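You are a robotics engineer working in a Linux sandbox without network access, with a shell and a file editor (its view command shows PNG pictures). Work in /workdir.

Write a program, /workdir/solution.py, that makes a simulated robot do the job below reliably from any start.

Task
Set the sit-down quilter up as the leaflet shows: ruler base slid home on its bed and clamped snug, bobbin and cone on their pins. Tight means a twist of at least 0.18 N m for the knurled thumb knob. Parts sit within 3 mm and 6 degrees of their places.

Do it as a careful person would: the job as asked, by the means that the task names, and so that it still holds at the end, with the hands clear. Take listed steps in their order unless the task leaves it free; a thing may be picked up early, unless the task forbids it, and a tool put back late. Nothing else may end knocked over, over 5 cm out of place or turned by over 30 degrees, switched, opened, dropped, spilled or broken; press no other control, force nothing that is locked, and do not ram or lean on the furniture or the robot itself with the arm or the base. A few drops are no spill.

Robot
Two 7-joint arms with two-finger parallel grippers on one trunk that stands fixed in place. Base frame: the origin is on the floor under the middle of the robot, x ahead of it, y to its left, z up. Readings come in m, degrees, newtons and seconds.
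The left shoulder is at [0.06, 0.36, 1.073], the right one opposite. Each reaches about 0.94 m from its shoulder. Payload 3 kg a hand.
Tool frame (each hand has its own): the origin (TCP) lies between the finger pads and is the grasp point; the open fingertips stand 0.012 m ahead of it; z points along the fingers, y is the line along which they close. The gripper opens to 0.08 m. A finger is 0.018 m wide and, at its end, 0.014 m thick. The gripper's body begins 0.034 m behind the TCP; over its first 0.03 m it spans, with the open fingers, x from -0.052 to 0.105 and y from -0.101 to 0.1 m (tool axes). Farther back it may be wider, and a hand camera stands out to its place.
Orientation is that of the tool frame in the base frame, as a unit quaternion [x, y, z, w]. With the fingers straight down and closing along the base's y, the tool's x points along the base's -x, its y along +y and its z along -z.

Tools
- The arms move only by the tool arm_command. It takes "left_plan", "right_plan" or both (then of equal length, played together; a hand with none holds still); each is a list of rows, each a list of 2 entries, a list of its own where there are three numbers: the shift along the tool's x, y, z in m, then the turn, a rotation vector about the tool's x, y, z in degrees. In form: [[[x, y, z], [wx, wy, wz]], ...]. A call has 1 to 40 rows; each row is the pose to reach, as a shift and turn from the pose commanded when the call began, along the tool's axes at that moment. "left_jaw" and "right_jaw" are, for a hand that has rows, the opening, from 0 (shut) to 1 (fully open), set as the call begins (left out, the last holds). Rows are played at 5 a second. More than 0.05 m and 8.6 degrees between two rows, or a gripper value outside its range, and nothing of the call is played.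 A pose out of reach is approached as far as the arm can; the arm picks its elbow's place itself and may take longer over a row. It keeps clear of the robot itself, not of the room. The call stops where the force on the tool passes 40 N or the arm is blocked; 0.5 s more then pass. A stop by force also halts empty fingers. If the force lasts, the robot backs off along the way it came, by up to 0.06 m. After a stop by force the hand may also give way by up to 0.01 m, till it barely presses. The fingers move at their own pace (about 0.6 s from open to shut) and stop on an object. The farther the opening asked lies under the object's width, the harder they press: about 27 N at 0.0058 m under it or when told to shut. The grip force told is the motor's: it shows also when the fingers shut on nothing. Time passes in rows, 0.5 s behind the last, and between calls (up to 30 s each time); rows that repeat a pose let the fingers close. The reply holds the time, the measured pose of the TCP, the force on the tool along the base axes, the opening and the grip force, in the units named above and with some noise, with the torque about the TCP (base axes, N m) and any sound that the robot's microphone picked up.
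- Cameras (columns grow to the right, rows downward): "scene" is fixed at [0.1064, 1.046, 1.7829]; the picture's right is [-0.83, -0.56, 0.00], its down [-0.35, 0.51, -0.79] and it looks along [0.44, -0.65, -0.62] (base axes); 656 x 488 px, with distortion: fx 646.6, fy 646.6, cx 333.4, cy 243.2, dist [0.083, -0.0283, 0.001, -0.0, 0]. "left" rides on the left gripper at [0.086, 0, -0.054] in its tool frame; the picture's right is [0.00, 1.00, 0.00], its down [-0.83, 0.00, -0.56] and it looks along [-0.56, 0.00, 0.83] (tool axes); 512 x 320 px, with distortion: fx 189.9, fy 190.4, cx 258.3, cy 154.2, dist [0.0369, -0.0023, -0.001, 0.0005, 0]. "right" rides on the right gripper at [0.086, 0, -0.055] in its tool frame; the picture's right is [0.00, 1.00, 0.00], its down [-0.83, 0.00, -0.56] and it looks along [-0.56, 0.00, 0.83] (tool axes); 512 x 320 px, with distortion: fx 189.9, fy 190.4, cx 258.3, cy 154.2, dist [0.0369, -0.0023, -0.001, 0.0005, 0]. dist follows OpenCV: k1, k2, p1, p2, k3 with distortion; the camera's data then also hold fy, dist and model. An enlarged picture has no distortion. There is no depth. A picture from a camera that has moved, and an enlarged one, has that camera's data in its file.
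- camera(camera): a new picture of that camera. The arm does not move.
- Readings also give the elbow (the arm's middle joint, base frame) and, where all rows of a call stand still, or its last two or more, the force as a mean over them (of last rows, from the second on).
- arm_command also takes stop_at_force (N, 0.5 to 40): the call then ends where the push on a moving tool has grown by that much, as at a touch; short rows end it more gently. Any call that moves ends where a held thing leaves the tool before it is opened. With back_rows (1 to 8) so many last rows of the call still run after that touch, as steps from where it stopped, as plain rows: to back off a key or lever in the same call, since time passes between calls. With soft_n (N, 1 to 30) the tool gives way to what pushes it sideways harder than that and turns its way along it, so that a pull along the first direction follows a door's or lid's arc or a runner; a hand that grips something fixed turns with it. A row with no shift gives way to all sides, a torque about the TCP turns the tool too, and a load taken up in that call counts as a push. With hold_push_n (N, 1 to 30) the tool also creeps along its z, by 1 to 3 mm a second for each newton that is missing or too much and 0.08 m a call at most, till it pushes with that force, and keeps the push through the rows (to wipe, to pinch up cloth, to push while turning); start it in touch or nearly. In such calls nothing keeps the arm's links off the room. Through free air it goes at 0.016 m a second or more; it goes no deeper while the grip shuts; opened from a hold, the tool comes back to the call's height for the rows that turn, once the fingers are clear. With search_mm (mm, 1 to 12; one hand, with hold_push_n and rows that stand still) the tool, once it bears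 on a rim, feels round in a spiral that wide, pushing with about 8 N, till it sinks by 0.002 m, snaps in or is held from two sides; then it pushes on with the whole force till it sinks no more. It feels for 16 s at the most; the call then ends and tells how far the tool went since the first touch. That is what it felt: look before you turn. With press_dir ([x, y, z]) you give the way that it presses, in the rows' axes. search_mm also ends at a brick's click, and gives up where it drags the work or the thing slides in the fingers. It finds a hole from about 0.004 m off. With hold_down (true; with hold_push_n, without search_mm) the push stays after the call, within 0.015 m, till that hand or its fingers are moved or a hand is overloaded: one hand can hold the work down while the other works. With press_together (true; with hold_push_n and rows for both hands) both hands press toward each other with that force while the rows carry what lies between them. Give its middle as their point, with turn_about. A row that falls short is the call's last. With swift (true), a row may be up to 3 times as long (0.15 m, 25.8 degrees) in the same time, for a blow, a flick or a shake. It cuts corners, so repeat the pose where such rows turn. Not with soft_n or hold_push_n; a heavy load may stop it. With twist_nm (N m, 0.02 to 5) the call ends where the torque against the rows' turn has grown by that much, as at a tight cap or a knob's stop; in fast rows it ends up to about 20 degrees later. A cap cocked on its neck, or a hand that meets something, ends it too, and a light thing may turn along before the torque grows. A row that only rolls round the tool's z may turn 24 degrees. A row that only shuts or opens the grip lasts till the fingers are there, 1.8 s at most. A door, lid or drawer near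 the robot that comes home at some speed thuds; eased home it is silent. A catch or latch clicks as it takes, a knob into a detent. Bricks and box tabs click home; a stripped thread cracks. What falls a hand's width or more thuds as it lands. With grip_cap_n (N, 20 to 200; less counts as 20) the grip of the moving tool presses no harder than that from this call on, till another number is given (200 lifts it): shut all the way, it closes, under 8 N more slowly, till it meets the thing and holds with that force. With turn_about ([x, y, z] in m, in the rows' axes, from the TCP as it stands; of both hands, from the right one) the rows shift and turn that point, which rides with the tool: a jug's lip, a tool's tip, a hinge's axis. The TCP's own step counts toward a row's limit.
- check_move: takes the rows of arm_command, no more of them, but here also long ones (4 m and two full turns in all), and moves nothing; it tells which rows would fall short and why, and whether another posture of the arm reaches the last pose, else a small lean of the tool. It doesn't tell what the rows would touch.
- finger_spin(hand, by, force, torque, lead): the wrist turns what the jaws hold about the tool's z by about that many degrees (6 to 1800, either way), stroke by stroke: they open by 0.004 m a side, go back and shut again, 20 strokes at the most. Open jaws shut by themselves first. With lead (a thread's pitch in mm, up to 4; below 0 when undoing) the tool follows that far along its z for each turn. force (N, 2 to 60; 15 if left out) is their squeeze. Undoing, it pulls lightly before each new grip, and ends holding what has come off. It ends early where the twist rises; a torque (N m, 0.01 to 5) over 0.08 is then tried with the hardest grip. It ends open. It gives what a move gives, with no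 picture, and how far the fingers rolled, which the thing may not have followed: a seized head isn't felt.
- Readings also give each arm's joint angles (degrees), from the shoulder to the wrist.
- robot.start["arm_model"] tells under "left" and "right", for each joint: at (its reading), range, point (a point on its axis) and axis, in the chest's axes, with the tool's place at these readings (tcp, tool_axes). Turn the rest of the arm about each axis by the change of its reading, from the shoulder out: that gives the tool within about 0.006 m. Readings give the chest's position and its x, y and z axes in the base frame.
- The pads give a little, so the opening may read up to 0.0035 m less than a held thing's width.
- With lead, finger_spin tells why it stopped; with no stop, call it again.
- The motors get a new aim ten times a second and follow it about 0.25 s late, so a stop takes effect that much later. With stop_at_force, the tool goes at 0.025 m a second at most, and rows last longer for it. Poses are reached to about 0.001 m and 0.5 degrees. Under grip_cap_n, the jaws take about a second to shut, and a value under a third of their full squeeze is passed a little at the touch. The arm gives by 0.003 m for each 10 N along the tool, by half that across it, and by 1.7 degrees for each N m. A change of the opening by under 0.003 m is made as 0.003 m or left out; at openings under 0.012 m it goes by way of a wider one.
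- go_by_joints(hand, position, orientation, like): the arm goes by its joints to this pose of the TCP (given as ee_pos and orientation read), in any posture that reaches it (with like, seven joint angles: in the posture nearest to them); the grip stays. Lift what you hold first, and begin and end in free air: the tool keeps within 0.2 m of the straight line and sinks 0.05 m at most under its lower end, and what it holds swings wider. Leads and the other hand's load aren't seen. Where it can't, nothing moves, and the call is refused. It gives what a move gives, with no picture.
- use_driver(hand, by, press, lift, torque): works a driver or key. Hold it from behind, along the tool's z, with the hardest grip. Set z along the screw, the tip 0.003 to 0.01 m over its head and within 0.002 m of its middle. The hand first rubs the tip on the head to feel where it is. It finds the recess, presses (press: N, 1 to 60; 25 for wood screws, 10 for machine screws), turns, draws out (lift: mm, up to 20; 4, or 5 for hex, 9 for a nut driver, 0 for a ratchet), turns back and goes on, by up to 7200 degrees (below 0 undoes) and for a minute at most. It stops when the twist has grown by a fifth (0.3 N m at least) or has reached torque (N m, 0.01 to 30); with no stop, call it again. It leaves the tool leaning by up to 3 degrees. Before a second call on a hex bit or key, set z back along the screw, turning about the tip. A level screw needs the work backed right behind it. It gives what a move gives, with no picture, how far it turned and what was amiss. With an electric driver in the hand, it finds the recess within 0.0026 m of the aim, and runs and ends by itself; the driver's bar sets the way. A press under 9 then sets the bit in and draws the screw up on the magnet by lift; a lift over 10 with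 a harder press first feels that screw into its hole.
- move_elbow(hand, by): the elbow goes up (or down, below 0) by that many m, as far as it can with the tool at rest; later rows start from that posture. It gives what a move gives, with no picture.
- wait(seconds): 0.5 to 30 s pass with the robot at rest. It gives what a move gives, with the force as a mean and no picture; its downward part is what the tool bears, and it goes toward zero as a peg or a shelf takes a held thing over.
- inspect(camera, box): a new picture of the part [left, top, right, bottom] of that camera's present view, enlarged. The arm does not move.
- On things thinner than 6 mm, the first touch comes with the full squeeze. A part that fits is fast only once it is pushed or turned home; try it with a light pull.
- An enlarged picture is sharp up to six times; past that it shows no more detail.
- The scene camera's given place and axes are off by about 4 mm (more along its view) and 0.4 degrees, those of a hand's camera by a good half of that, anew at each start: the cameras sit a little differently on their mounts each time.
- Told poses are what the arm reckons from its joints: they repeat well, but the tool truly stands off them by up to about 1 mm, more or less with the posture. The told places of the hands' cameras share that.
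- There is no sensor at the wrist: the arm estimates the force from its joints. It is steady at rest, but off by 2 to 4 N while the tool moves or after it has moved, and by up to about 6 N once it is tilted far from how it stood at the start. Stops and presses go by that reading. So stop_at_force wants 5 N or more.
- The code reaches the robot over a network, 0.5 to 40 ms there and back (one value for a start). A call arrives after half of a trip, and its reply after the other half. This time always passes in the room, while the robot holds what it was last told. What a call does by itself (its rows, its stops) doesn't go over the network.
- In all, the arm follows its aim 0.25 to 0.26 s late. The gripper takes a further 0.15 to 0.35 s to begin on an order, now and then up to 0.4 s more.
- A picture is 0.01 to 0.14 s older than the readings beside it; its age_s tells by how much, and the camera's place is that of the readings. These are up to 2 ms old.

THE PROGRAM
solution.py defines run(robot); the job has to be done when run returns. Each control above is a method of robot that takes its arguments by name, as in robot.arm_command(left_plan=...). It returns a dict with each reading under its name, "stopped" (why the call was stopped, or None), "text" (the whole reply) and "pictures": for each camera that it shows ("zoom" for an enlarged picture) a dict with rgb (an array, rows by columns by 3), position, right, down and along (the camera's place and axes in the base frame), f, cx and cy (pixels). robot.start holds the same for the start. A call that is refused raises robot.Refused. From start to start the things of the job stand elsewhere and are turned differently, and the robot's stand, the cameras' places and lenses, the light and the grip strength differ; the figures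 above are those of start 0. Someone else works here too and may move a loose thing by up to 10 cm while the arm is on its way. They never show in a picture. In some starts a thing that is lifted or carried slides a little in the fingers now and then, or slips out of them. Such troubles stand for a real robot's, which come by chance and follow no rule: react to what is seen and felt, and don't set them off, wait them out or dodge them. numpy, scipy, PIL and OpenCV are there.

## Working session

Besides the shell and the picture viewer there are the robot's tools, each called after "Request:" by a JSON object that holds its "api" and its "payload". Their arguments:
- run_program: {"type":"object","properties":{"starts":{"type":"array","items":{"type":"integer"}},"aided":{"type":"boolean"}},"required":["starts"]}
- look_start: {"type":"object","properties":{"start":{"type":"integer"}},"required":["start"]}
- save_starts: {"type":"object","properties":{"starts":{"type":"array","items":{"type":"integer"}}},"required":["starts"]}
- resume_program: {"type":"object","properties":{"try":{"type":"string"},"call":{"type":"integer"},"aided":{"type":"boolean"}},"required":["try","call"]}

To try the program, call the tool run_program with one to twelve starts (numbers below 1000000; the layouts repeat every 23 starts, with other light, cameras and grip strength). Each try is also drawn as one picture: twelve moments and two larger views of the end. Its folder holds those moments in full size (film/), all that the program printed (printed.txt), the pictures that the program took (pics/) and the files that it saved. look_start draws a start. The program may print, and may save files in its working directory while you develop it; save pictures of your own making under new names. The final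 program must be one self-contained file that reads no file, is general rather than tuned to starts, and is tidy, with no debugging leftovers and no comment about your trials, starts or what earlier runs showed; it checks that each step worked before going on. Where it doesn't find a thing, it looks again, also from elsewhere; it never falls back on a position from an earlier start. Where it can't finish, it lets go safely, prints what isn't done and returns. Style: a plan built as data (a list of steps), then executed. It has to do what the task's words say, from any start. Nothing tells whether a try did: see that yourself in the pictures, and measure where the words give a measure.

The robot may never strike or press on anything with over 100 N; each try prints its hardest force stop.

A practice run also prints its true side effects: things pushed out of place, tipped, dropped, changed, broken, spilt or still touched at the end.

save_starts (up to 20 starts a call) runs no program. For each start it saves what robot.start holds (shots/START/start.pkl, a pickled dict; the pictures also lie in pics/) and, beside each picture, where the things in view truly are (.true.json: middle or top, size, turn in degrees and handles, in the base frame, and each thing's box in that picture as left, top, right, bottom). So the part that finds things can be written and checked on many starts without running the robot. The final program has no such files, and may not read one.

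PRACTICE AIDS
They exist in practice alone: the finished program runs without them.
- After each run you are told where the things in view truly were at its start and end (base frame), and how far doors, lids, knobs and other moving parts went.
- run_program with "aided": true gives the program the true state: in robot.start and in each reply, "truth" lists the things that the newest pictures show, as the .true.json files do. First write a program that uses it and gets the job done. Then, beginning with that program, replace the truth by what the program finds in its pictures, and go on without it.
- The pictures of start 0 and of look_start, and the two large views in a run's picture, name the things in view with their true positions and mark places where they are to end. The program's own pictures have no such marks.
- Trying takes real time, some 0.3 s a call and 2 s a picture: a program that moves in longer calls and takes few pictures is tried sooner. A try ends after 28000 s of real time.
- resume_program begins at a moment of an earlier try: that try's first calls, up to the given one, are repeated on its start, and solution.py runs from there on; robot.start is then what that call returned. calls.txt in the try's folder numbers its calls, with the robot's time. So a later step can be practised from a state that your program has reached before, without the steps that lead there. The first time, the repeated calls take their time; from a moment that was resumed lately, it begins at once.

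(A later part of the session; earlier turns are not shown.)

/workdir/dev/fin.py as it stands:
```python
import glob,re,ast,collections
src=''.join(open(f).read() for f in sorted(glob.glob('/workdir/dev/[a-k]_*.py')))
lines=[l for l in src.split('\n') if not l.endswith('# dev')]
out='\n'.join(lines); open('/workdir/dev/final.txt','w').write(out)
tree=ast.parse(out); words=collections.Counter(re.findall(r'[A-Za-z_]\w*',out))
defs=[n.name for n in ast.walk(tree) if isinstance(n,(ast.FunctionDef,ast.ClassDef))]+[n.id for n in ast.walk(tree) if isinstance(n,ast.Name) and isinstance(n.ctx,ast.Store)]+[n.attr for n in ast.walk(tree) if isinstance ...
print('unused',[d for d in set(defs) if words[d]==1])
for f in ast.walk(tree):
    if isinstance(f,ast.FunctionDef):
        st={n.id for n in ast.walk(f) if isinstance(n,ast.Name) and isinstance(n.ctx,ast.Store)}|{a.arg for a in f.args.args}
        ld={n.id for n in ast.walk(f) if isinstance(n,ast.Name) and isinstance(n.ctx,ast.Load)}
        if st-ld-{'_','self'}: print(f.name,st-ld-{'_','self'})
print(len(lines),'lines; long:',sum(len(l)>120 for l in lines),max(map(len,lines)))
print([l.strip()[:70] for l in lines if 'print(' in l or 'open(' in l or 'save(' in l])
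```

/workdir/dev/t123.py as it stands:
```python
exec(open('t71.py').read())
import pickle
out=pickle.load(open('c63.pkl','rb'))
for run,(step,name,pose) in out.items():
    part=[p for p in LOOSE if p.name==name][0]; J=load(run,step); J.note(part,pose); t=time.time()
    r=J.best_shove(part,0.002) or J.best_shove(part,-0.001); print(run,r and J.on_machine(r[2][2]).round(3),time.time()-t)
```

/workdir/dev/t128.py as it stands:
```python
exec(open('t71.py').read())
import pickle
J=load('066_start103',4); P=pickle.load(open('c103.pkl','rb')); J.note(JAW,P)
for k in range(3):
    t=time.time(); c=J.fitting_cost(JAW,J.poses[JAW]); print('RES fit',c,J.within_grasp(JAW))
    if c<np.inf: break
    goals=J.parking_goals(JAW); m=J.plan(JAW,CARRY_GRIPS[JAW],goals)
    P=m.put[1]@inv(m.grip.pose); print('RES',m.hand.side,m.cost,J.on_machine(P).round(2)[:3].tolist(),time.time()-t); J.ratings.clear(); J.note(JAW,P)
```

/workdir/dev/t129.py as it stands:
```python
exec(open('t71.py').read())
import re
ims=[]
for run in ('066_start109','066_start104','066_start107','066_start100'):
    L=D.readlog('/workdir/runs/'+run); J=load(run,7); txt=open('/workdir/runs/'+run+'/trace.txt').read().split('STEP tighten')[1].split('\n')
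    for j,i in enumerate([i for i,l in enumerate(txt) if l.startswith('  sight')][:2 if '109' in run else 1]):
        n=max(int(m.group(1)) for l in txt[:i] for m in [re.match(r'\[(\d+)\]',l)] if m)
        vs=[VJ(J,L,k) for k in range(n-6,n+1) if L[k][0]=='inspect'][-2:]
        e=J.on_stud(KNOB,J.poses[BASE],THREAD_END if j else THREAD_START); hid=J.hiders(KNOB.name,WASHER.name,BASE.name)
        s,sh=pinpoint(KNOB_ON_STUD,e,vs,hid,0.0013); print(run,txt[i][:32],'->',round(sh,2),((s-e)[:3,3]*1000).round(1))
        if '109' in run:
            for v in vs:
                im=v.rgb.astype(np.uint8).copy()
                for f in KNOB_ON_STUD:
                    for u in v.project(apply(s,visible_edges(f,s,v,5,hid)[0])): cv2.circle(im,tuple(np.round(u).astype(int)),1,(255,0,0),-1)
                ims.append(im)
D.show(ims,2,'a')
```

```bash
cd /workdir/dev; python3 fin.py; sed -n 1,400p final.txt
```

```text
unused ['run']
swept {'y', 'x'}
2476 lines; long: 0 120
['print(f"  Setback: {trouble}.")', 'print(f"Step {number + 1}: {name}.")', 'print(f"Stopped: {trouble}. Not done: {\'; \'.join(name for name, *_ in ', 'print("The quilter is set up.")']
"""Set up the sit-down quilter: ruler base, clamp jaw, washer, knob, bobbin, cone."""
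import collections
import functools
import heapq
import itertools
import operator

import cv2
import numpy as np
from scipy import ndimage
from scipy.spatial.transform import Rotation

# ---------------------------------------------------------------- geometry

X, Y, Z = np.eye(3)
inv = np.linalg.inv
norm = np.linalg.norm
by_score = operator.itemgetter(0)


def vec(*values):
    return np.array(values, float)


def unit(v):
    v = np.asarray(v, float)
    return v / norm(v, axis=-1, keepdims=True)


def frame(rotation=np.eye(3), origin=(0, 0, 0)):
    pose = np.eye(4)
    pose[:3, :3], pose[:3, 3] = rotation, origin
    return pose


def shift(x=0.0, y=0.0, z=0.0):
    return frame(origin=(x, y, z))


def turn(axis, degrees):
    return frame(cv2.Rodrigues(np.radians(degrees) * np.asarray(axis, float))[0])


def on_plane(x, y, z, yaw=0.0):
    return shift(x, y, z) @ turn(Z, yaw)


def aimed(origin, z_axis, x_hint):
    """The frame at origin with the given z axis and its x axis toward x_hint."""
    z_axis = unit(z_axis)
    x_axis = unit(x_hint - z_axis * (z_axis @ x_hint))
    return frame(np.c_[x_axis, np.cross(z_axis, x_axis), z_axis], origin)


def moved(pose, by):
    """The pose shifted along the base axes."""
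    return frame(pose[:3, :3], pose[:3, 3] + by)


def apply(pose, points):
    return np.asarray(points, float) @ pose[:3, :3].T + pose[:3, 3]


def yaw_of(pose):
    return np.degrees(np.arctan2(pose[1, 0], pose[0, 0]))


def wrap(degrees):
    return (degrees + 180.0) % 360.0 - 180.0


def rotation_to(a, b):
    """Rotation vector (degrees, in a's axes) that takes pose a to pose b."""
    return np.degrees(cv2.Rodrigues(a[:3, :3].T @ b[:3, :3])[0][:, 0])


def apart(a, b):
    return norm(a[:3, 3] - b[:3, 3]), norm(rotation_to(a, b))


def between(a, b, step, degrees):
    """Poses on the straight way from a to b, without a."""
    way, spin = b[:3, 3] - a[:3, 3], rotation_to(a, b)
    count = int(max(1, np.ceil(norm(way) / step), np.ceil(norm(spin) / degrees)))
    return [moved(a @ turn(spin, i / count), way * i / count) for i in range(1, count + 1)]


def swept(a, b, points, turning, long_way):
    """Poses through the points that turn about the vertical and lean over from a to b.

    turning tells between which shares of the way they do so.
    """
    x, y, z, w = Rotation.from_matrix(b[:3, :3] @ a[:3, :3].T).as_quat()
    yaw = wrap(2 * np.degrees(np.arctan2(z, w)))
    yaw -= 360 * np.sign(yaw) * long_way
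    lean = rotation_to(a, turn(Z, -yaw) @ b)
    lengths = np.r_[0, np.cumsum(norm(np.diff(points, axis=0), axis=1) + 1e-9)]
    knots = np.array([(0, 0), (turning[0], 0), (turning[1], 1), (1, 1)])
    steps = np.diff(knots, axis=0) * (lengths[-1] / 0.05, np.hypot(yaw, norm(lean)) / 15)
    marks = np.r_[0, np.cumsum(np.ceil(steps.max(1)) + 1e-9)]
    shares = np.transpose([np.interp(np.arange(marks[-1]), marks, knot) for knot in knots.T])
    return [frame((turn(Z, k * yaw) @ a @ turn(lean, k))[:3, :3],
                  [np.interp(share * lengths[-1], lengths, axis) for axis in np.transpose(points)])
            for share, k in shares]


# ---------------------------------------------------------------- arm model

UPPER_ARM, ELBOW_OFFSET, FOREARM, WRIST_OFFSET, WRIST_TO_TCP = 0.316, 0.0825, 0.384, 0.088, 0.207
LINKS = [(0, 0, 0), (0, 0, -90), (0, UPPER_ARM, 90), (ELBOW_OFFSET, 0, 90),
         (-ELBOW_OFFSET, FOREARM, -90), (0, 0, 90), (WRIST_OFFSET, WRIST_TO_TCP, 90)]
LINK_FRAMES = [turn(X, twist) @ shift(a, 0, d) for a, d, twist in LINKS]
JOINT_SIGN = vec(1, 1, 1, -1, 1, -1, 1)
JOINT_ZERO = vec(0, 0, 0, 0, 0, 180, 180)
# Balls that cover the links: link, centre in its frame, radius.
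ARM_BALLS = np.array(
    [(1, 0, -0.12, 0, 0.062), (1, 0, -0.18, 0, 0.06), (2, 0, 0, -0.08, 0.06),
     (2, 0.08, 0.05, 0, 0.06), (3, 0, 0, 0.055, 0.06), (3, -0.08, 0.07, 0, 0.06),
     (4, 0, 0, -0.24, 0.058), (4, 0, 0.04, -0.18, 0.052), (4, 0, 0.08, -0.13, 0.036),
     (4, 0, 0.09, -0.08, 0.036), (4, 0, 0.082, 0, 0.052), (4, 0, 0.04, 0, 0.054),
     (5, 0, 0, 0.005, 0.052), (5, 0.045, 0, 0, 0.05), (5, 0.088, 0.04, 0, 0.048),
     (5, 0.088, 0, 0, 0.048), (5, 0.088, -0.035, 0, 0.046)])


@functools.cache
def hand_balls(opening):
    """Balls (centre in the tool frame, radius) that cover a hand."""
    balls = [(0, y, z, r) for y in np.linspace(-0.082, 0.082, 11)
             for z, r in ((-0.053, 0.021), (-0.069, 0.021), (-0.085, 0.021))]
    balls += [(0, 0, -0.115, 0.034), (0, 0, -0.14, 0.045)]
    balls += [(-0.04, y, z, 0.0135) for y in (-0.006, 0.006) for z in (-0.052, -0.072)]
    balls += [(0.082, y, -0.072, 0.012) for y in (-0.011, 0.011)]
    balls += [(0.0905, 0, -0.061, 0.021), (0.065, 0, -0.075, 0.011), (0.048, 0, -0.084, 0.011),
              (0.03, 0, -0.093, 0.011)]
    for side in (-1, 1):
        y = opening / 2
        balls += [(0, side * 0.045, -0.125, 0.03), (0, side * 0.07, -0.12, 0.022), (0, side * 0.09, -0.11, 0.012)]
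        balls += [(x, side * (y + 0.007), z, 0.0068) for x in (-0.003, 0.003) for z in (0.0052, -0.003)]
        balls += [(0, side * (y + 0.012), -0.015, 0.009), (0, side * (y + 0.016), -0.028, 0.011)]
    return np.array(balls)


class Kinematics:
    """One arm. The left one is worked out as the mirror image of the right one."""

    def __init__(self, start, side):
        model = start["arm_model"][side]
        self.outward = 1 if side == "left" else -1
        self.mirror = np.diag([1.0, -self.outward, 1.0, 1.0])
        chest = frame(np.transpose(start["chest axes"]), start["chest position"])
        self.shoulder = chest @ shift(*model["point"][0])
        self.low, self.high = np.array(model["range"]).T

    def frames(self, joints):
        """Link frames (n, 7, 4, 4), unmirrored and from the shoulder, for joint readings (n, 7)."""
        angles = np.radians(np.atleast_2d(joints) * JOINT_SIGN + JOINT_ZERO)
        spin = np.tile(np.eye(4), angles.shape + (1, 1))
        spin[..., 0, 0] = spin[..., 1, 1] = np.cos(angles)
        spin[..., 1, 0] = np.sin(angles)
        spin[..., 0, 1] = -spin[..., 1, 0]
        chain = itertools.accumulate((LINK_FRAMES[i] @ spin[:, i] for i in range(7)), np.matmul)
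        return np.stack(list(chain), 1)

    def tool(self, joints):
        return self.shoulder @ self.mirror @ self.frames(joints)[:, 6] @ self.mirror

    def local(self, pose):
        return self.mirror @ inv(self.shoulder) @ pose @ self.mirror

    def balls(self, joints):
        """Centres (n, k, 3) of the arm's balls in the base frame."""
        links = (self.shoulder @ self.mirror @ self.frames(joints))[:, ARM_BALLS[:, 0].astype(int)]
        return np.einsum("nkij,kj->nki", links[..., :3, :3], ARM_BALLS[:, 1:4]) + links[..., :3, 3]

    def margin(self, joints):
        """Degrees left to the nearest joint limit or to the stretched elbow."""
        joints = np.atleast_2d(joints)
        return np.minimum(np.minimum(joints - self.low, self.high - joints).min(1), joints[:, 3] - 27)

    def solutions(self, pose, step=6.0):
        """All postures that reach the pose, for a sweep of the last joint."""
        goal = self.local(pose)
        last = np.arange(self.low[6] + step / 2, self.high[6], step)
        angle = np.radians(last + JOINT_ZERO[6])[:, None]
        x6 = np.cos(angle) * goal[:3, 0] - np.sin(angle) * goal[:3, 1]
        z6 = np.cross(x6, -goal[:3, 2])
        wrist = goal[:3, 3] - WRIST_TO_TCP * goal[:3, 2] - WRIST_OFFSET * x6
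        reach, line = norm(wrist, axis=1), unit(wrist)
        upper, lower = np.hypot(UPPER_ARM, ELBOW_OFFSET), np.hypot(FOREARM, ELBOW_OFFSET)
        flat = line - z6 * np.sum(line * z6, 1)[:, None]
        found = []
        with np.errstate(invalid="ignore"):
            at_elbow = np.arccos((upper ** 2 + lower ** 2 - reach ** 2) / (2 * upper * lower))
            bend = np.pi - at_elbow + np.arctan(ELBOW_OFFSET / UPPER_ARM) + np.arctan(ELBOW_OFFSET / FOREARM)
            lean = (np.arccos((lower ** 2 + reach ** 2 - upper ** 2) / (2 * lower * reach))
                    + np.arctan(ELBOW_OFFSET / FOREARM))
            swing = np.arccos(np.cos(lean) / norm(flat, axis=1))[:, None]
            for way, back in itertools.product((1, -1), (1, -1)):
                z5 = np.cos(swing) * unit(flat) + way * np.sin(swing) * np.cross(z6, unit(flat))
                y3 = unit(np.cross(line, z5))
                z3 = np.cos(bend)[:, None] * z5 - np.sin(bend)[:, None] * np.cross(y3, z5)
                q1 = np.arctan2(back * z3[:, 1], back * z3[:, 0])
                y1 = np.c_[-np.sin(q1), np.cos(q1), 0 * q1]
                raw = np.c_[q1, back * np.arccos(z3[:, 2]), signed(y1, y3, z3), -bend,
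                            signed(y3, -z6, z5), signed(np.cross(z5, z6), x6, z6), angle]
                joints = (np.degrees(raw) - JOINT_ZERO) * JOINT_SIGN
                found.append((joints - self.low) % 360 + self.low)
            found = np.vstack(found)
            return found[self.margin(found) > 0]

    def follow(self, joints, poses):
        """Postures (n, steps, 7) that n starting postures pass when the tool follows the poses."""
        joints = np.array(np.atleast_2d(joints), float)
        passed = []
        for pose in poses:
            goal = self.local(pose)
            for _ in range(3):
                links = self.frames(joints)
                axes, tip = links[:, :, :3, 2], links[:, 6]
                slide = np.cross(axes, tip[:, None, :3, 3] - links[:, :, :3, 3])
                jacobian = np.concatenate([slide, 0.3 * axes], 2) * JOINT_SIGN[:, None]
                spin = 0.5 * np.cross(tip[:, :3, :3], goal[:3, :3], axis=-2).sum(-1)
                error = np.c_[goal[:3, 3] - tip[:, :3, 3], 0.3 * spin]
                square = jacobian.transpose(0, 2, 1) @ jacobian + 1e-4 * np.eye(6)
                joints += np.degrees(jacobian @ np.linalg.solve(square, error[..., None]))[..., 0]
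            passed.append(joints.copy())
        return np.stack(passed, 1)


def signed(a, b, axis):
    return np.arctan2(np.sum(np.cross(a, b) * axis, -1), np.sum(a * b, -1))


# ---------------------------------------------------------------- shapes

class Block:
    """A box, or with corner = its half width a cylinder: for clearances and lines of sight."""

    def __init__(self, low, high, corner=0.0, pose=np.eye(4)):
        low, high = np.minimum(low, high), np.maximum(low, high)
        self.pose, self.half, self.corner = pose @ shift(*(low + high) / 2), (high - low) / 2, corner
        self.inverse, up = inv(self.pose), np.abs(self.pose[2, :3])
        extent = up @ (self.half - (corner, corner, 0)) + corner * norm(up[:2])
        self.bottom, self.top = self.pose[2, 3] - extent, self.pose[2, 3] + extent
        self.bounds = self.pose[:3, 3] + np.outer((-1, 1), np.abs(self.pose[:3, :3]) @ self.half)

    def at(self, pose):
        return Block(-self.half, self.half, self.corner, pose @ self.pose)

    def distance(self, points):
        def outside(a, b):
            return np.sqrt(np.maximum(a, 0) ** 2 + np.maximum(b, 0) ** 2) + np.minimum(np.maximum(a, b), 0)

        x, y, z = np.abs(self.inverse[:3, :3] @ points.reshape(-1, 3).T + self.inverse[:3, 3:]) - self.half[:, None]
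        return outside(outside(x + self.corner, y + self.corner) - self.corner, z).reshape(points.shape[:-1])

    def points(self):
        """Points that stand in for the block when it is moved past others."""
        counts = (self.half / 0.02).astype(int) + 2 + np.array([1, 1, 0]) * (self.corner > 0)
        points = np.array(list(itertools.product(*map(np.linspace, -self.half, self.half, counts))))
        if self.corner:
            points[:, :2] /= np.maximum(norm(points[:, :2], axis=1, keepdims=True) / self.corner, 1)
        return apply(self.pose, points)

    def hides(self, eye, points):
        start = apply(self.inverse, eye)
        way = apply(self.inverse, points) - start + 1e-12
        a, b = (-self.half - start) / way, (self.half - start) / way
        enter, leave = np.minimum(a, b).max(-1), np.maximum(a, b).min(-1)
        return (np.minimum(leave, 1) - np.maximum(enter, 0)) * norm(way, axis=-1) > 0.0002


def post(radius, bottom, top, pose=np.eye(4)):
    return Block((-radius, -radius, bottom), (radius, radius, top), radius, pose)


def prism(corners, bottom, top):
    """A solid between two rings of points; the corners go counter-clockwise."""
    return np.array([[(x, y, z) for x, y in corners] for z in (bottom, top)])


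def round_solid(radius, bottom, top, top_radius=None, at=(0, 0)):
    angles = np.linspace(0, 2 * np.pi, 48, endpoint=False)
    ring = np.c_[np.cos(angles), np.sin(angles)]
    return np.array([np.c_[ring * r + at, np.full(48, z)]
                     for r, z in ((radius, bottom), (top_radius or radius, top))])


def rounded(corners, radii):
    """The outline with its right-angled corners rounded off."""
    corners, outline = np.array(corners, float), []
    for i, radius in enumerate(np.broadcast_to(radii, len(corners))):
        back, on = unit(corners[i - 1] - corners[i]), unit(corners[(i + 1) % len(corners)] - corners[i])
        angles = np.linspace(0, np.pi / 2, 7 if radius else 1)
        outline += [corners[i] + radius * (back * (1 - np.sin(a)) + on * (1 - np.cos(a))) for a in angles]
    return outline


def rectangle(x0, y0, x1, y1):
    return [(x0, y0), (x1, y0), (x1, y1), (x0, y1)]


# ---------------------------------------------------------------- pictures

class View:
    """An undistorted picture with the pose of its camera."""

    def __init__(self, picture, pose, hiders=()):
        self.rgb = np.asarray(picture["rgb"], np.float32)
        self.f, self.centre = picture["f"], vec(picture["cx"], picture["cy"])
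        self.pose, self.eye, self.hiders = pose, pose[:3, 3], list(hiders)
        self.size = vec(*self.rgb.shape[1::-1])
        self.cache = {}

    def depth(self, points):
        return (points - self.eye) @ self.pose[:3, 2]

    def project(self, points):
        local = (points - self.eye) @ self.pose[:3, :3]
        return self.f * local[..., :2] / np.maximum(local[..., 2:], 1e-3) + self.centre

    def shows(self, points, hiders=(), border=3):
        pixels = self.project(points)
        seen = np.all((pixels > border) & (pixels < self.size - 1 - border), -1)
        for block in self.hiders + list(hiders):
            seen &= ~block.hides(self.eye, points)
        return seen

    def layer(self, tint, blur):
        """The picture, or one tint of it, smoothed."""
        key = tint, round(max(blur, 0.7), 1)
        if key not in self.cache:
            smooth = cv2.GaussianBlur(busy(self.rgb) if tint is busy else self.rgb, (0, 0), key[1])
            self.cache[key] = smooth if tint in (None, busy) else tint(*np.moveaxis(smooth + 6, -1, 0))
        return self.cache[key]

    def sample(self, tint, blur, pixels):
        pixels = np.asarray(pixels, np.float32)
        return cv2.remap(self.layer(tint, blur), pixels[..., 0], pixels[..., 1], cv2.INTER_LINEAR,
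                         borderMode=cv2.BORDER_REPLICATE)


def dark(r, g, b):
    return -0.3 * np.log(r + g + b)


def bright(r, g, b):
    return -dark(r, g, b)


def busy(rgb):
    """Strong on a patch of fine detail, such as knurling; weak on shadows and on single edges."""
    down, right = np.gradient(np.log(rgb.sum(-1) + 18))
    slope = (right + 1j * down) / (np.hypot(right, down) + 0.015)
    detail = ndimage.gaussian_filter(np.abs(slope) ** 2, 4) - np.abs(ndimage.gaussian_filter(slope, 4))
    disc = cv2.getStructuringElement(cv2.MORPH_ELLIPSE, (11, 11))
    return cv2.morphologyEx(np.float32(detail / 4), cv2.MORPH_OPEN, disc)


def cream(r, g, b):
    return 4 * (1.6 * g - 0.6 * r - b) / (r + g + b) + 0.5 * bright(r, g, b)


def blue(r, g, b):
    return (b - r) / (r + g + b)


def unblue(r, g, b):
    return dark(r, g, b) - blue(r, g, b)


def yellow(r, g, b):
    return (3 * g - r - 2 * b) / (r + g + b) / 2


def brassy(r, g, b):
    return (r - b) / (r + g + b)


def brass(r, g, b):
    """Brassy, or white with glare."""
    return brassy(r, g, b) + np.clip((g - min(240, 1.1 * np.percentile(g, 75))) / 100, 0, 0.2)


def purple(r, g, b):
    return (r + b - 2 * g) / (r + g + b)


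class Outline:
    """The silhouette of some solids. The tint is stronger within it; None is any contrast."""

    def __init__(self, solids, tint, hiders=(), keep=None):
        self.solids, self.tint, self.hiders, self.keep = solids, tint, hiders, keep

    def edges(self, pose, view, spacing):
        """Points of the outline (the thing's frame) and its outward normals in the picture."""
        eye = apply(inv(pose), view.eye)
        mask = np.zeros(view.rgb.shape[:2], np.uint8)
        starts, ends = [], []
        for low, high in self.solids:
```

```bash
cd /workdir/dev; sed -i 's/    x, y, z, w = Rotation.from_matrix(b\[:3, :3\] @ a\[:3, :3\].T).as_quat()/    *_, z, w = Rotation.from_matrix(b[:3, :3] @ a[:3, :3].T).as_quat()/' a_geom.py; python3 fin.py; cp final.txt /tmp/f.py; python3 -m py_compile /tmp/f.py && echo ok; (timeout 200 python3 t123.py 2>&1 | tail -8) & (timeout 200 python3 t128.py 2>&1| grep RES | tail -8) & (timeout 200 python3 t129.py 2>&1 | tail -8) & wait
```

```text
unused ['run']
2476 lines; long: 0 120
['print(f"  Setback: {trouble}.")', 'print(f"Step {number + 1}: {name}.")', 'print(f"Stopped: {trouble}. Not done: {\'; \'.join(name for name, *_ in ', 'print("The quilter is set up.")']
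ok
 [ 0.003 -1.     0.004 -0.146]
 [ 0.809  0.    -0.588  0.029]
 [ 0.     0.     0.     1.   ]] 0.7743372917175293
drag washer [('left', 0, 0.55)] [0.04 0.   0.  ] 0.002
063_start42 [[-0.883 -0.002  0.469 -0.178]
 [-0.002  1.     0.001 -0.192]
 [-0.469 -0.    -0.883  0.031]
 [ 0.     0.     0.     1.   ]] 0.8327231407165527
066_start109   sight 2 0.53 [-2.7 -0.  -4.1]  -> 0.48 [-2.5  0.9  0.3]
066_start109   sight 2 0.46 [-7.1  0.3 -3.9]  -> 0.44 [-7.1  1.3 -1.3]
066_start104   sight 2 0.57 [-2.2 -1.7 -2.8]  -> 0.53 [-1.8 -0.7  0.6]
066_start107   sight 2 0.56 [-0.2 -0.4 -2.3]  -> 0.52 [-1.2 -0.5  0.6]
066_start100   sight 2 0.67 [ 0.1  1.6 -1.5]  -> 0.61 [-0.5  1.6 -0. ]
RES fit inf True
RES right 2.7402978514990464 [[-0.71, -0.71, 0.0, -0.18], [-0.71, 0.71, 0.0, -0.51], [-0.0, -0.0, -1.0, 0.0]] 15.906371116638184
RES fit inf True
RES right 2.001382887946855 [[-0.5, 0.0, -0.87, -0.18], [-0.87, -0.0, 0.5, -0.51], [0.0, 1.0, 0.0, 0.04]] 21.341977834701538
RES fit 0.8801743502643722 True
```

```bash
cd /workdir/dev; sed -n 400,900p final.txt
```

```text
        for low, high in self.solids:
            low_next, high_next = np.roll(low, -1, 0), np.roll(high, -1, 0)
            up = np.cross(low, low_next).sum(0)
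            side = np.sum(np.cross(low_next - low, high - low) * (eye - low), 1) > 0
            for a, b, contour in ((low, low_next, side != (up @ (eye - low[0]) < 0)),
                                  (high, high_next, side != (up @ (eye - high[0]) > 0)),
                                  (low, high, side != np.roll(side, 1))):
                starts.append(a[contour])
                ends.append(b[contour])
            for face in [low, high, *np.stack([low, low_next, high_next, high], 1)]:
                corners = np.clip(view.project(apply(pose, face)), -4000, 4000)
                cv2.fillPoly(mask, [np.round(corners * 8).astype(np.int32)], 1, shift=3)
        points, normals = sample_lines(np.vstack(starts), np.vstack(ends), pose, view, spacing)
        pixels = view.project(apply(pose, points))
        ahead, behind = (ndimage.map_coordinates(mask, (pixels + way * normals).T[::-1], order=0).astype(int)
                         for way in (2, -2))
        keep = (ahead != behind) & (self.keep(points) if self.keep else True)
        return points[keep], (normals * (behind - ahead)[:, None])[keep]


class Faces:
    """A plate's two faces; the outline is that of the one that is turned to the camera."""

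    def __init__(self, lower, upper):
        self.lower, self.upper, self.tint, self.hiders = lower, upper, lower.tint, lower.hiders

    def edges(self, pose, view, spacing):
        return (self.upper if apply(inv(pose), view.eye)[2] > 0 else self.lower).edges(pose, view, spacing)


class Lines:
    """Straight edges, each as its two ends and a direction that leads away from the tint."""

    def __init__(self, lines, tint, hiders=()):
        self.lines, self.tint, self.hiders = np.array(lines, float), tint, hiders

    def edges(self, pose, view, spacing):
        found = []
        for start, end, outward in self.lines:
            points, normals = sample_lines(start[None], end[None], pose, view, spacing)
            away = view.project(apply(pose, points + 1e-4 * outward)) - view.project(apply(pose, points))
            found.append((points, normals * np.sign(np.sum(away * normals, 1))[:, None]))
        return tuple(np.vstack(part) for part in zip(*found))


def sample_lines(starts, ends, pose, view, spacing):
    way = view.project(apply(pose, ends)) - view.project(apply(pose, starts)) + 1e-9
    total = np.r_[0, np.cumsum(np.minimum(norm(way, axis=1), 1500))]
    along = np.interp(np.arange(spacing / 2, total[-1], spacing), total, np.arange(len(total)))
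    line = along.astype(int)
    points = starts[line] + (ends - starts)[line] * (along - line)[:, None]
    return points, unit(way[line])[:, ::-1] * (1, -1)


def visible_edges(feature, pose, view, spacing, hiders):
    points, normals = feature.edges(pose, view, spacing)
    seen = view.shows(apply(pose, points), [block.at(pose) for block in feature.hiders] + list(hiders))
    return points[seen], normals[seen]


def find_edges(view, tint, pixels, normals, reach):
    """For each point, how far along its normal an edge lies (pixels), and how clear it is (0 to 1)."""
    step = max(reach / 8, 0.5)
    offsets = np.arange(-round(reach / step) - 2, round(reach / step) + 3) * step
    across = normals[:, None, ::-1] * (1, -1) * max(1.5, step)
    line = pixels[:, None] + offsets[:, None] * normals[:, None]
    colour = sum(view.sample(None, step, line + k * across) for k in (-1, 0, 1)) / 3
    contrast = norm(colour[:, 2:] - colour[:, :-2], axis=-1) / (colour[:, 1:-1].mean(-1) + 40) / 4
    slope = contrast
    if tint is not None:
        strength = sum(view.sample(tint, step, line + k * across) for k in (-1, 0, 1)) / 3
        slope = np.maximum(strength[:, :-2] - strength[:, 2:], 0)
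    peak = (slope[:, 1:-1] >= slope[:, :-2]) & (slope[:, 1:-1] >= slope[:, 2:])
    best = np.argmax(peak * slope[:, 1:-1] * np.exp(-0.7 * (offsets[2:-2] / reach) ** 2), 1) + 1
    rows = np.arange(len(pixels))
    clear = np.clip(peak[rows, best - 1] * slope[rows, best] / (0.02 * min(step, 1)), 0, 1)
    if step <= 0.5:
        near = np.clip(best[:, None] + np.arange(-2, 3), 1, slope.shape[1] - 2)
        best, slope = near[rows, np.argmax(contrast[rows[:, None], near], 1)], contrast
    before, at, after = (slope[rows, best + k] for k in (-1, 0, 1))
    fraction = np.clip(0.5 * (after - before) / np.maximum(2 * at - before - after, 1e-9), -0.5, 0.5)
    return offsets[best + 1] + fraction * step, clear


def fit(features, pose, views, freedom, reach=0.004, hiders=(), about=None):
    """Refines a pose on the edges in the views.

    freedom is how far it may be off: three lengths and three angles, along and about the axes of a frame
    (upright at the pose if none is given). Returns the pose and the share of its outline that is borne out.
    """
    prior = 1 / np.maximum(np.r_[freedom[:3], np.radians(freedom[3:])], 1e-7) ** 2
    first = carrier = shift(*pose[:3, 3]) if about is None else about
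    seat, share = inv(first) @ pose, 0.0
    for scale in (1, 1, 0.6, 0.35, 0.2, 0, 0):
        slopes, errors, weights, widths = [], [], [], []
        for view, feature in itertools.product(views, features):
            points, normals = visible_edges(feature, pose, view, 4, hiders)
            if not len(points):
                continue
            world = apply(pose, points)
            width = max(2.5, scale * reach * view.f / np.median(view.depth(world)))
            pixels = view.project(world)
            error, clear = find_edges(view, feature.tint, pixels, normals, width)
            local = np.c_[normals, -np.sum(normals * (pixels - view.centre), 1) / view.f]
            pull = (local * view.f / view.depth(world)[:, None]) @ view.pose[:3, :3].T @ carrier[:3, :3]
            slopes.append(np.c_[pull, np.cross(apply(seat, points), pull)])
            errors.append(error)
            weights.append(clear)
            widths.append(np.full(len(error), width))
        if sum(map(len, errors)) < 12:
            return first @ seat, 0.0
        slopes, errors, weights, widths = map(np.concatenate, (slopes, errors, weights, widths))
        off = np.r_[apply(inv(first), carrier[:3, 3]), np.radians(rotation_to(first, carrier))]
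        change = np.zeros(6)
        for tolerance in (1.0, 0.5, 0.3, 0.25):
            weight = weights / (1 + ((errors - slopes @ change) / (tolerance * widths)) ** 2) ** 2 / widths ** 2
            change = np.linalg.solve(slopes.T * weight @ slopes + np.diag(prior),
                                     slopes.T @ (weight * errors) - prior * off)
        carrier = carrier @ shift(*change[:3]) @ turn(change[3:], np.degrees(1))
        pose = carrier @ seat
        share = np.mean(weights * (np.abs(errors - slopes @ change) < 1.3))
    return pose, share


def level(length, height=0.0, yaw=0.0, lean=0.0):
    """The freedom of a thing that stands on something."""
    return vec(length, length, height, lean, lean, yaw)


def scan(features, views, rests, offsets, width, hiders=()):
    """The best of the rest poses shifted by any of the offsets, as (score, pose)."""
    best = 0.0, rests[0]
    for rest in rests:
        total, count = np.zeros(len(offsets)), 0
        for view, feature in itertools.product(views, features):
            span = (0.005 if feature.tint is busy else width) * view.f / norm(rests[0][:3, 3] - view.eye)
            points, normals = feature.edges(rest, view, 1.5 * span)
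            world = apply(rest, points)
            seen = np.ones(len(points), bool)
            for block in [block.at(rest) for block in feature.hiders] + list(hiders):
                seen &= ~block.hides(view.eye, world)
            if not seen.any():
                continue
            pixels = view.project(world[seen] + offsets[:, None])
            inner, outer = (view.sample(feature.tint, span / 2, pixels + way * normals[seen])
                            for way in (-span, span))
            step = norm(inner - outer, axis=-1) / 600 if feature.tint is None else inner - outer
            inside = np.all((pixels > 0) & (pixels < view.size), -1)
            total, count = total + (np.tanh(step / 0.06) * inside).sum(1), count + seen.sum()
        if count and total.max() / count > best[0]:
            best = total.max() / count, moved(rest, offsets[total.argmax()])
    return best


def pinpoint(features, pose, views, hiders, rise):
    """Like fit, for a small and shiny thing that may be some millimetres off, and higher or lower by rise."""
    layers = [grid((-0.007, 0.007, 0.0006), (-0.008, 0.008, 0.0006), (z, z + 0.001, 0.0005))
              for z in np.arange(-rise, rise - 0.0008, 0.0015)]
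    starts = [scan(features, views, [pose], offsets, 0.0005, hiders)[1] for offsets in layers]
    fits = [fit(features, start, views, level(0.001, 0.001, 0.2), 0.001,
                [block.at(start @ inv(pose)) for block in hiders]) for start in starts]
    return max(fits, key=lambda found: found[1])


def grid(*ranges):
    """All combinations of (first, last, step) along x, y and z."""
    return np.array(list(itertools.product(*(np.arange(a, b + 1e-9, step) for a, b, step in ranges))))


def camera_pose(picture):
    return frame(Rotation.from_matrix(np.c_[picture["right"], picture["down"], picture["along"]]).as_matrix(),
                 picture["position"])


# ---------------------------------------------------------------- what the things look like

TABLE = 0.74

# The machine: origin on the table under the middle of the bed's free end, x to the back, y off that end.
BED_TOP, BED_HALF = 0.14, 0.04
BOBBIN_SEAT, CONE_SEAT = vec(-0.1545, -0.269, 0.033), vec(-0.149, -0.354, 0.0215)
BOBBIN_PIN_LENGTH, CONE_PIN_LENGTH = 0.017, 0.06
BED = Block((-BED_HALF, -0.28, 0.085), (BED_HALF, 0.005, BED_TOP))
UPPER_WORKS = [Block((-0.046, -0.378, 0), (0.046, -0.272, 0.28)),
               Block((-0.033, -0.395, 0.235), (0.033, -0.09, 0.32)),
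               Block((-0.036, -0.1, 0.21), (0.036, -0.025, 0.32)),
               Block((-0.05, -0.15, 0.26), (0, -0.115, 0.3)),
               Block((-0.009, -0.08, 0.155), (0.009, -0.05, 0.21))]
FOOT_PLATES = [(-0.06, -0.396, 0.06, -0.09), (-0.209, -0.396, -0.06, -0.232)]
PINS = [post(0.009, -0.015, BOBBIN_PIN_LENGTH, shift(*BOBBIN_SEAT)), post(0.007, 0, CONE_PIN_LENGTH, shift(*CONE_SEAT))]
MACHINE_BLOCKS = [BED, *UPPER_WORKS] + [Block((*p[:2], 0), (*p[2:], 0.018)) for p in FOOT_PLATES]
FOOT = Outline([prism(rounded(rectangle(*p), 0.004), 0, 0.017) for p in FOOT_PLATES], dark, [BED, *UPPER_WORKS])
NEEDLE_RIM = [(-0.0284, -0.0886), (0.0284, -0.0886), (0.0284, -0.0388), (0.0242, -0.0346), (-0.0242, -0.0346),
              (-0.0284, -0.0388)]
NEEDLE_PLATE, NEEDLE_TOP = (Outline([prism(NEEDLE_RIM, BED_TOP + bottom, BED_TOP + 0.0058)], dark, UPPER_WORKS)
                            for bottom in (0, 0.0057))
CONE_PIN = [Outline([round_solid(0.0298, -0.004, 0) + CONE_SEAT, round_solid(0.006, 0, 0.055) + CONE_SEAT], None)]
BOBBIN_PIN = [Outline([round_solid(0.009, bottom, 0) + BOBBIN_SEAT], None,
                      [post(0.003, 0.0002, BOBBIN_PIN_LENGTH, shift(*BOBBIN_SEAT))]) for bottom in (-0.015, -0.0001)]

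TABLE_FRONT, TABLE_END = -0.265, 0.45
TABLE_EDGE = Lines([[(TABLE_FRONT, -0.3, 0), (TABLE_FRONT, 0.42, 0), -X]], bright)
TABLE_TOP = Block((TABLE_FRONT, -1.5, -0.04), (0.4, TABLE_END, 0))
TABLE_FRAME = Block((TABLE_FRONT + 0.03, -1.5, -0.14), (0.4, TABLE_END, -0.04))
REGULATOR = [Block((-0.01, -1.3, 0), (0.4, -0.6, 0.07)), Block((-0.22, -1.3, 0), (0, -0.6, 0.014))]

# The leaflet: origin in the middle of its lower edge. Unless it is made out, all room that it may take is kept clear.
LEAFLET_FACE = turn(Y, 29) @ aimed((0, 0, 0), X, Y)
LEAFLET = Block((-0.212, 0, -0.003), (0.212, 0.302, 0.12), 0, LEAFLET_FACE)
LEAFLET_ROOM = Block((-0.29, 0, 0), (0.29, 0.34, 0.2), 0, shift(0.08, 0.16) @ LEAFLET_FACE)
LEAFLET_MARKS = [Outline([apply(LEAFLET_FACE, prism(rectangle(*patch), 0, 0.0001)) for patch in patches], tint)
                 for tint, patches in ((None, [(-0.211, 0, 0.211, 0.299)]), (dark, [
                     (-0.188, 0.28, 0.199, 0.293), (-0.188, 0.009, -0.153, 0.045), (-0.153, 0.199, -0.134, 0.227),
                     (0.013, 0.052, 0.035, 0.072), (-0.12, 0.047, -0.103, 0.064), (0.158, 0.23, 0.178, 0.25)]))]

# The ruler base: origin on the plate's underside at the end of its slot, with the machine's axes when it is on.
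PLATE, SLOT_HALF = 0.006, 0.029
FRONT, BACK, OPEN_END, SHUT_END = -0.075, 0.105, -0.14, 0.09
STUD, GUIDE = vec(-0.0808, -0.0552, -0.068), vec(-0.065, -0.0372, -0.068)
BRACKET = [Block((0.04, -0.086, 0), (0.058, 0.002, -0.004)), Block((0.04, -0.086, 0), (0.045, 0.002, -0.062)),
           Block((0.04, -0.075, 0), (0.045, -0.022, -0.082)), Block((0.028, -0.112, -0.052), (0.046, -0.08, -0.062))]
RODS = Block(STUD + (0, -0.007, -0.007), (0.04, GUIDE[1] + 0.004, STUD[2] + 0.007))
PLATE_RIM = rounded([(FRONT, OPEN_END), (-0.0345, OPEN_END), (-SLOT_HALF, -0.1275), (-SLOT_HALF, 0), (SLOT_HALF, 0),
                     (SLOT_HALF, -0.1275), (0.0345, OPEN_END), (BACK, OPEN_END), (BACK, SHUT_END), (FRONT, SHUT_END)],
                    [0.016, 0, 0, 0, 0, 0, 0, 0.016, 0.016, 0.016])
PLATE_FACES = Faces(*(Outline([prism(PLATE_RIM, z, z + 0.0003)], cream, [RODS, *BRACKET]) for z in (0, PLATE - 0.0003)))
PLATE_TOP = Outline([prism(PLATE_RIM, 0, PLATE)], cream, keep=lambda points: points[:, 2] > PLATE - 1e-4)
PLATE_BLOCKS = [Block((FRONT, OPEN_END, 0), (BACK, SHUT_END, PLATE))]


def rod(tip, radius, start, end, end_radius=None):
    """A round solid along x, from start to end behind a rod's tip."""
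    return round_solid(radius, start, end, end_radius)[..., [2, 0, 1]] + tip


ROD_ENDS = [Outline([rod(STUD, 0.0029, 0, 0.0015, 0.0034), rod(STUD, 0.004, 0.003, 0.04), rod(STUD, 0.0061, 0.04, 0.05),
                     rod(GUIDE, 0.0017, 0, 0.002, 0.003), rod(GUIDE, 0.003, 0.002, 0.04)], None, PLATE_BLOCKS,
                    lambda points: points[:, 0] < -0.034),
            Outline([rod(STUD, 0.0029, 0, 0.0001), rod(GUIDE, 0.0017, 0, 0.0001)], None, PLATE_BLOCKS)]


def discs(spots, z, tint, hiders=()):
    return Outline([round_solid(r, z - 0.0001, z + 0.0001, at=(x, y)) for x, y, r in spots], tint, hiders)


class Part:
    """A loose thing.

    Its features are outlines to look for and its blocks the room it takes. Each of its stances lists
    the poses in which it rests on one side. Its twins are poses with the same outline, which only its
    marks tell apart. A part without a tint of its own has a cue instead, by which it is recognised.
    """

    def __init__(self, name, features, blocks, stances, middle, radius, marks=(), twins=(), turned=True, cue=None):
        self.name, self.features, self.blocks, self.stances = name, features, blocks, stances
        self.middle, self.radius, self.marks, self.twins = vec(*middle), radius, list(marks), list(twins)
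        self.turned, self.cue = turned, cue or features[0]
        self.looks, self.sure = (features[:1] + [cue], 0.45) if cue else (features[:1], 0.55)
        self.corners = np.vstack([block.points() for block in blocks])

    def centre(self, pose):
        return apply(pose, self.middle)


def all_round(rest, last=360, step=10):
    return [turn(Z, yaw) @ rest for yaw in range(0, last, step)]


UPRIGHT = [np.eye(4)]


BASE_UPTURNED = shift(-0.015, -0.025, PLATE) @ turn(X, 180)
BASE_LEANING = shift(0.053, 0.025) @ turn(Y, 54) @ shift(-BACK)
BASE = Part("ruler base", [PLATE_FACES], PLATE_BLOCKS + BRACKET + [RODS],
            [all_round(rest, step=8) for rest in (BASE_UPTURNED, BASE_LEANING)], (0.015, -0.025, 0), 0.14, turned=False)

# The jaw: origin in the middle of the face marked OUT, y toward its top.
JAW_THICK, JAW_HOLES = 0.01, [(0.002, -0.025, 0.0045), (-0.016, -0.025, 0.0036)]
JAW_FLIP = shift(z=-JAW_THICK) @ turn(Y, 180)
JAW_STANDING = shift(0, -0.005, 0.038) @ turn(X, 90)
JAW_ON_ITS_SIDE = shift(0, -0.005, 0.026) @ aimed((0, 0, 0), -Y, Z)
JAW_CORE = Block((-0.026, -0.038, -0.0095), (0.026, 0.038, -0.0005))
JAW = Part("clamp jaw", [Outline([prism(rectangle(-0.026, -0.038, 0.026, 0.038), -JAW_THICK, 0)], blue)],
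           [Block((-0.026, -0.038, -JAW_THICK), (0.026, 0.038, 0))],
           [all_round(rest, 180) for rest in (shift(z=JAW_THICK), JAW_STANDING, JAW_ON_ITS_SIDE)],
           (0, 0, -0.005), 0.04, [discs(JAW_HOLES, z, unblue, [JAW_CORE]) for z in (0, -JAW_THICK)],
           [turn(Z, 180), JAW_FLIP, JAW_FLIP @ turn(Z, 180)], turned=False)

# The turned parts: origin in the middle of the face that they stand on.
WASHER_THICK, KNOB_HEAD, KNOB_LENGTH, BOBBIN_HEIGHT = 0.0049, 0.0202, 0.048, 0.011
KNOB_LYING, CONE_LYING = shift(-0.02, 0, 0.0137) @ turn(Y, 90), shift(-0.048, 0, 0.0245) @ turn(Y, 93.5)
WASHER = Part("washer", [Outline([round_solid(0.0109, 0, WASHER_THICK)], yellow)], [post(0.0109, 0, WASHER_THICK)],
              [UPRIGHT, all_round(shift(-0.0025, 0, 0.0109) @ turn(Y, 90), 180)], (0, 0, 0.0025), 0.011,
              twins=[shift(z=WASHER_THICK) @ turn(X, 180)])
KNOB = Part("knob", [Outline([round_solid(0.0137, 0, KNOB_HEAD), round_solid(0.0075, KNOB_HEAD, KNOB_LENGTH)], None),
                     discs([(0, 0, 0.00415)], KNOB_LENGTH, dark, [post(0.006, 0, KNOB_LENGTH - 0.0005)])],
            [post(0.014, 0, KNOB_HEAD), post(0.008, 0, KNOB_LENGTH)], [UPRIGHT, all_round(KNOB_LYING)],
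            (0, 0, 0.02), 0.022, cue=Outline([round_solid(0.0137, 0, KNOB_HEAD)], busy))
BOBBIN = Part("bobbin", [Outline([round_solid(0.0125, 0, 0.0009), round_solid(0.0045, 0.0009, 0.0101),
                                  round_solid(0.0125, 0.0101, BOBBIN_HEIGHT)], brass)],
              [post(0.0125, 0, BOBBIN_HEIGHT)], [UPRIGHT, all_round(shift(-0.0055, 0, 0.0125) @ turn(Y, 90), 180)],
              (0, 0, 0.0055), 0.013, twins=[shift(z=BOBBIN_HEIGHT) @ turn(X, 180)])
CONE = Part("cone", [Outline([round_solid(0.0235, 0.0088, 0.0868, 0.019)], purple)],
            [post(0.0245, 0, 0.05), post(0.0215, 0, 0.087), post(0.011, 0, 0.1)], [UPRIGHT, all_round(CONE_LYING)],
            (0, 0, 0.048), 0.035)

# The board that the clamp's parts are laid out on: origin under the jaw, by which it is found.
BOARD_TOP, RISER_TOP = 0.008, 0.016
WASHER_PLACE, KNOB_PLACE = shift(0.067), shift(0.119)
RISERS = [Block((-0.02, -0.03, 0), (0.02, 0.03, RISER_TOP)), post(0.009, 0, RISER_TOP, WASHER_PLACE),
          post(0.003, 0, 0.0215, WASHER_PLACE)]
BOARD = Part("parts board", [Outline([JAW.features[0].solids[0] + (RISER_TOP + JAW_THICK) * Z], blue)],
             [Block((-0.04, -0.04, 0), (0.141, 0.04, BOARD_TOP))], [all_round(np.eye(4), 180)], (0, 0, 0.021), 0.04,
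             [Outline([prism(rectangle(-0.04, -0.04, 0.141, 0.04), 0, BOARD_TOP)], brassy),
              Outline([apply(WASHER_PLACE, round_solid(0.0109, RISER_TOP, RISER_TOP + WASHER_THICK))], yellow)],
             [turn(Z, 180)], turned=False)
LOOSE = [BASE, JAW, WASHER, KNOB, BOBBIN, CONE]
NAMES = tuple(part.name for part in LOOSE)


def underside(part, pose):
    return min(block.at(pose).bottom for block in part.blocks)


# ---------------------------------------------------------------- moving

NOMINAL_MOUNT = aimed((0.0856, 0, -0.0547), vec(-0.5624, 0, 0.8269), Y)
PADS = Lines([line for s in (-1, 1) for line in (
    [(0.0087, s * 0.04932, -0.0041), (0.0087, s * 0.04932, 0.0059), (0, s, 0)],
    [(0.006, s * 0.04782, -0.0059), (-0.008, s * 0.04782, -0.0059), (0, s, 0)],
    [(0.0077, s * 0.041, 0.0103), (0.0077, s * 0.0475, 0.0103), (0, 0, 1)],
    [(-0.0089, s * 0.042, -0.0052), (-0.0089, s * 0.0475, -0.0052), (0, 0, -1)])], dark)
CAMERA = Block((0.02, -0.022, -0.1), (0.112, 0.022, -0.04))
WIDE_OPEN = 0.08
TURNINGS = (0, 1), (0, 0), (1, 1)  # a carried thing turns all along its way, at the start or at the end


class Trouble(Exception):
    """A step did not work out."""


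class Room:
    """The blocks that the arms must keep clear of, by the name of their thing."""

    def __init__(self):
        self.things = {"stand": [Block((-0.3, -0.6, 0), (0.21, 0.6, TABLE))]
                       + [post(0.09, TABLE, 0.9, shift(0.05, y)) for y in (-0.36, 0.36)],
                       "table": [Block((0.45, -2, TABLE - 0.04), (1.3, 2, TABLE))]}
        self.table_front, self.detours = None, []

    def blocks(self, skip=(), above=0.0):
        return [block for name, blocks in self.things.items() if name not in skip
                for block in blocks if block.top > above]

    def clearance(self, centres, radii, skip=(), above=0.0):
        """The least distance of balls (..., k, 3) from the things."""
        least, blocks, columns = np.ones(centres.shape[:-1]), self.blocks(skip, above), centres.reshape(-1, 3).T.copy()
        low, high = np.reshape([block.bounds for block in blocks], (-1, 2, 3)).transpose(1, 0, 2)
        gaps = norm(np.maximum(np.maximum(low - columns.max(1), columns.min(1) - high), 0), axis=1)
        for block in itertools.compress(blocks, gaps < np.max(radii) + 0.05):
            least = np.minimum(least, block.distance(centres))
        return (least - radii).min(-1)

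    def hand_room(self, poses, opening, skip=(), floor=0.0, near=()):
        """A hand's clearance; its fingers may come close to a floor of that height and to the things named near."""
        balls = hand_balls(opening)
        body, fingers = balls[balls[:, 2] < -0.03], balls[balls[:, 2] >= -0.03]
        least = np.minimum(self.clearance(placed(poses, body), body[:, 3], skip),
                           self.clearance(placed(poses, fingers), fingers[:, 3], skip + near, floor + 0.001))
        corners = np.array([(x, side * (opening / 2 + 0.014), 0.012) for x in (-0.009, 0.009) for side in (-1, 1)])
        return np.where(placed(poses, corners)[..., 2].min(-1) > floor, least, -1)

    def ways(self, a, b, opening, load, skip):
        """A few clear ways for a hand with a load, as (cost, poses). Low and short ones come first."""
        def room(poses):
            return np.minimum(self.hand_room(poses, opening, skip), self.clearance(placed(poses, load), 0, skip))

        def clear(poses):
            return np.all(room(poses) >= needed(np.array(poses)[:, :3, 3]))

        needed, count = allowance([a[:3, 3], b[:3, 3]], room([a, b]), 0.1, 0.013), 0
        starts = [a] + [a @ shift(z=-back) for back in (0.04, 0.08) if a[2, 2] > -0.9]
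        queue, shapes = [], {}
        for back, start in enumerate(starts):
            tracks = [np.array([start[:3, 3], *detour, b[:3, 3]]) * (1, 1, 0)
                      for detour in [[]] + self.detours + [detour[::-1] for detour in self.detours]]
            lengths = [norm(np.diff(track, axis=0), axis=1).sum() for track in tracks]
            for (track, length), turning, long_way in itertools.product(zip(tracks, lengths), TURNINGS, (False, True)):
                if length < lengths[0] + 0.45:
                    cost = 0.7 * length + 0.1 * (turning != (0, 1)) + 0.3 * long_way + 0.25 * back
                    queue.append((cost, 0.0, len(queue), start, (track, turning, long_way)))
        heapq.heapify(queue)
        while queue and count < 5:
            cost, rise, number, start, style = heapq.heappop(queue)
            if not rise:
                shapes[number] = np.array(swept(start, b, *style))
            across = shift(z=min(start[2, 3], b[2, 3]) + rise) @ shapes[number]
            more = 0.015 + 0.2 * rise
            if clear(across[::3]):
                way = [a, start][start is a:] + [*between(start, across[0], 0.06, 90)[:-1], *across,
                                                 *between(across[-1], b, 0.06, 90)]
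                if clear(along(way)):
                    yield cost, way
                    count, more = count + 1, more + 0.05
            if rise + more < 0.35:
                heapq.heappush(queue, (cost + 4 * more, rise + more, number, start, style))

    def supports(self, spot, skip, within):
        """The heights of the low, flat tops under a spot or within a distance of it."""
        return sorted({round(block.top, 4) for block in self.blocks(skip, TABLE - 0.001)
                       if block.top < TABLE + 0.02 and block.distance(vec(*spot[:2], block.top - 0.003)) < within})


def allowance(ends, rooms, growth, ample):
    """The clearance that is asked for on a way: ample, but near its ends little more than there is at them."""
    least = 0.85 * rooms - 0.002
    return lambda places: np.minimum(ample, (least + growth * norm(places[:, None] - ends, axis=-1)).min(1))


def along(path):
    """The poses of a path, and two more between each pair of them."""
    return [path[0]] + [moved(a @ turn(rotation_to(a, b), k), k * (b[:3, 3] - a[:3, 3]))
                        for a, b in zip(path, path[1:]) for k in (1 / 3, 2 / 3, 1)]


def placed(poses, balls):
    """The centres (..., k, 3) of balls that ride on each of the poses."""
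    poses = np.asarray(poses)
    return balls[:, :3] @ np.swapaxes(poses[..., :3, :3], -1, -2) + poses[..., None, :3, 3]


class Hand:
    """One arm with its gripper and camera."""

    def __init__(self, robot, side, room, readings):
        self.robot, self.side, self.room, self.readings = robot, side, room, readings
        self.kin = Kinematics(robot.start, side)
        self.lens = robot.start["pictures"][side]
        self.mount = NOMINAL_MOUNT
        self.bias = (camera_pose(self.lens) @ inv(NOMINAL_MOUNT))[:3, 3] - self.pose[:3, 3]
        self.aim = self.pose
        self.part, self.seat, self.width, self.trail = None, None, None, []
        self.other = None
        self.random = np.random.default_rng(0)

    # Readings

    def read(self, name):
        return np.array(self.readings[f"{self.side}_{name}"], float)

    @property
    def pose(self):
        return frame(Rotation.from_quat(self.read("orientation")).as_matrix(), self.read("ee_pos"))

    @property
    def joints(self):
        return self.read("joint angles")

    @property
    def gap(self):
        return float(self.read("finger_gap"))

    @property
    def load(self):
        """The pose of the part that the hand holds."""
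        return self.pose @ self.seat

    @property
    def holding(self):
        return self.part is not None and self.gap > self.width - 0.004

    def call(self, control, **arguments):
        try:
            reply = getattr(self.robot, control)(**arguments)
        except self.robot.Refused as refusal:
            raise Trouble(f"{control} was refused: {refusal}") from refusal
        self.readings.update(reply)
        return reply

    # Looking

    def look(self, point, radius):
        """An enlarged view of the surroundings of a point."""
        local = apply(inv(self.pose @ self.mount), point)
        middle = self.lens["f"] * local[:2] / max(local[2], 0.02) + (self.lens["cx"], self.lens["cy"])
        size = vec(*self.lens["rgb"].shape[1::-1])
        half = np.clip(self.lens["f"] * radius / max(local[2], 0.02) / size[1], 1 / 12, 0.499) * size
        middle = np.clip(middle, half, size - 1 - half)
        return self.picture(np.r_[middle - half, middle + half])

    def picture(self, box):
        picture = self.call("inspect", camera=self.side, box=[int(round(edge)) for edge in box])["pictures"]["zoom"]
        tool = moved(camera_pose(picture) @ inv(NOMINAL_MOUNT), -self.bias)
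        view = View(picture, tool @ self.mount, [block.at(tool) for block in self.finger_blocks()])
        view.tool = tool
        return view

    def panorama(self):
        """The camera's whole view, and the two halves of what lies ahead of the fingers."""
        wide, high = self.lens["rgb"].shape[1::-1]
        return [self.picture(vec(*box) * (wide, high, wide, high))
```

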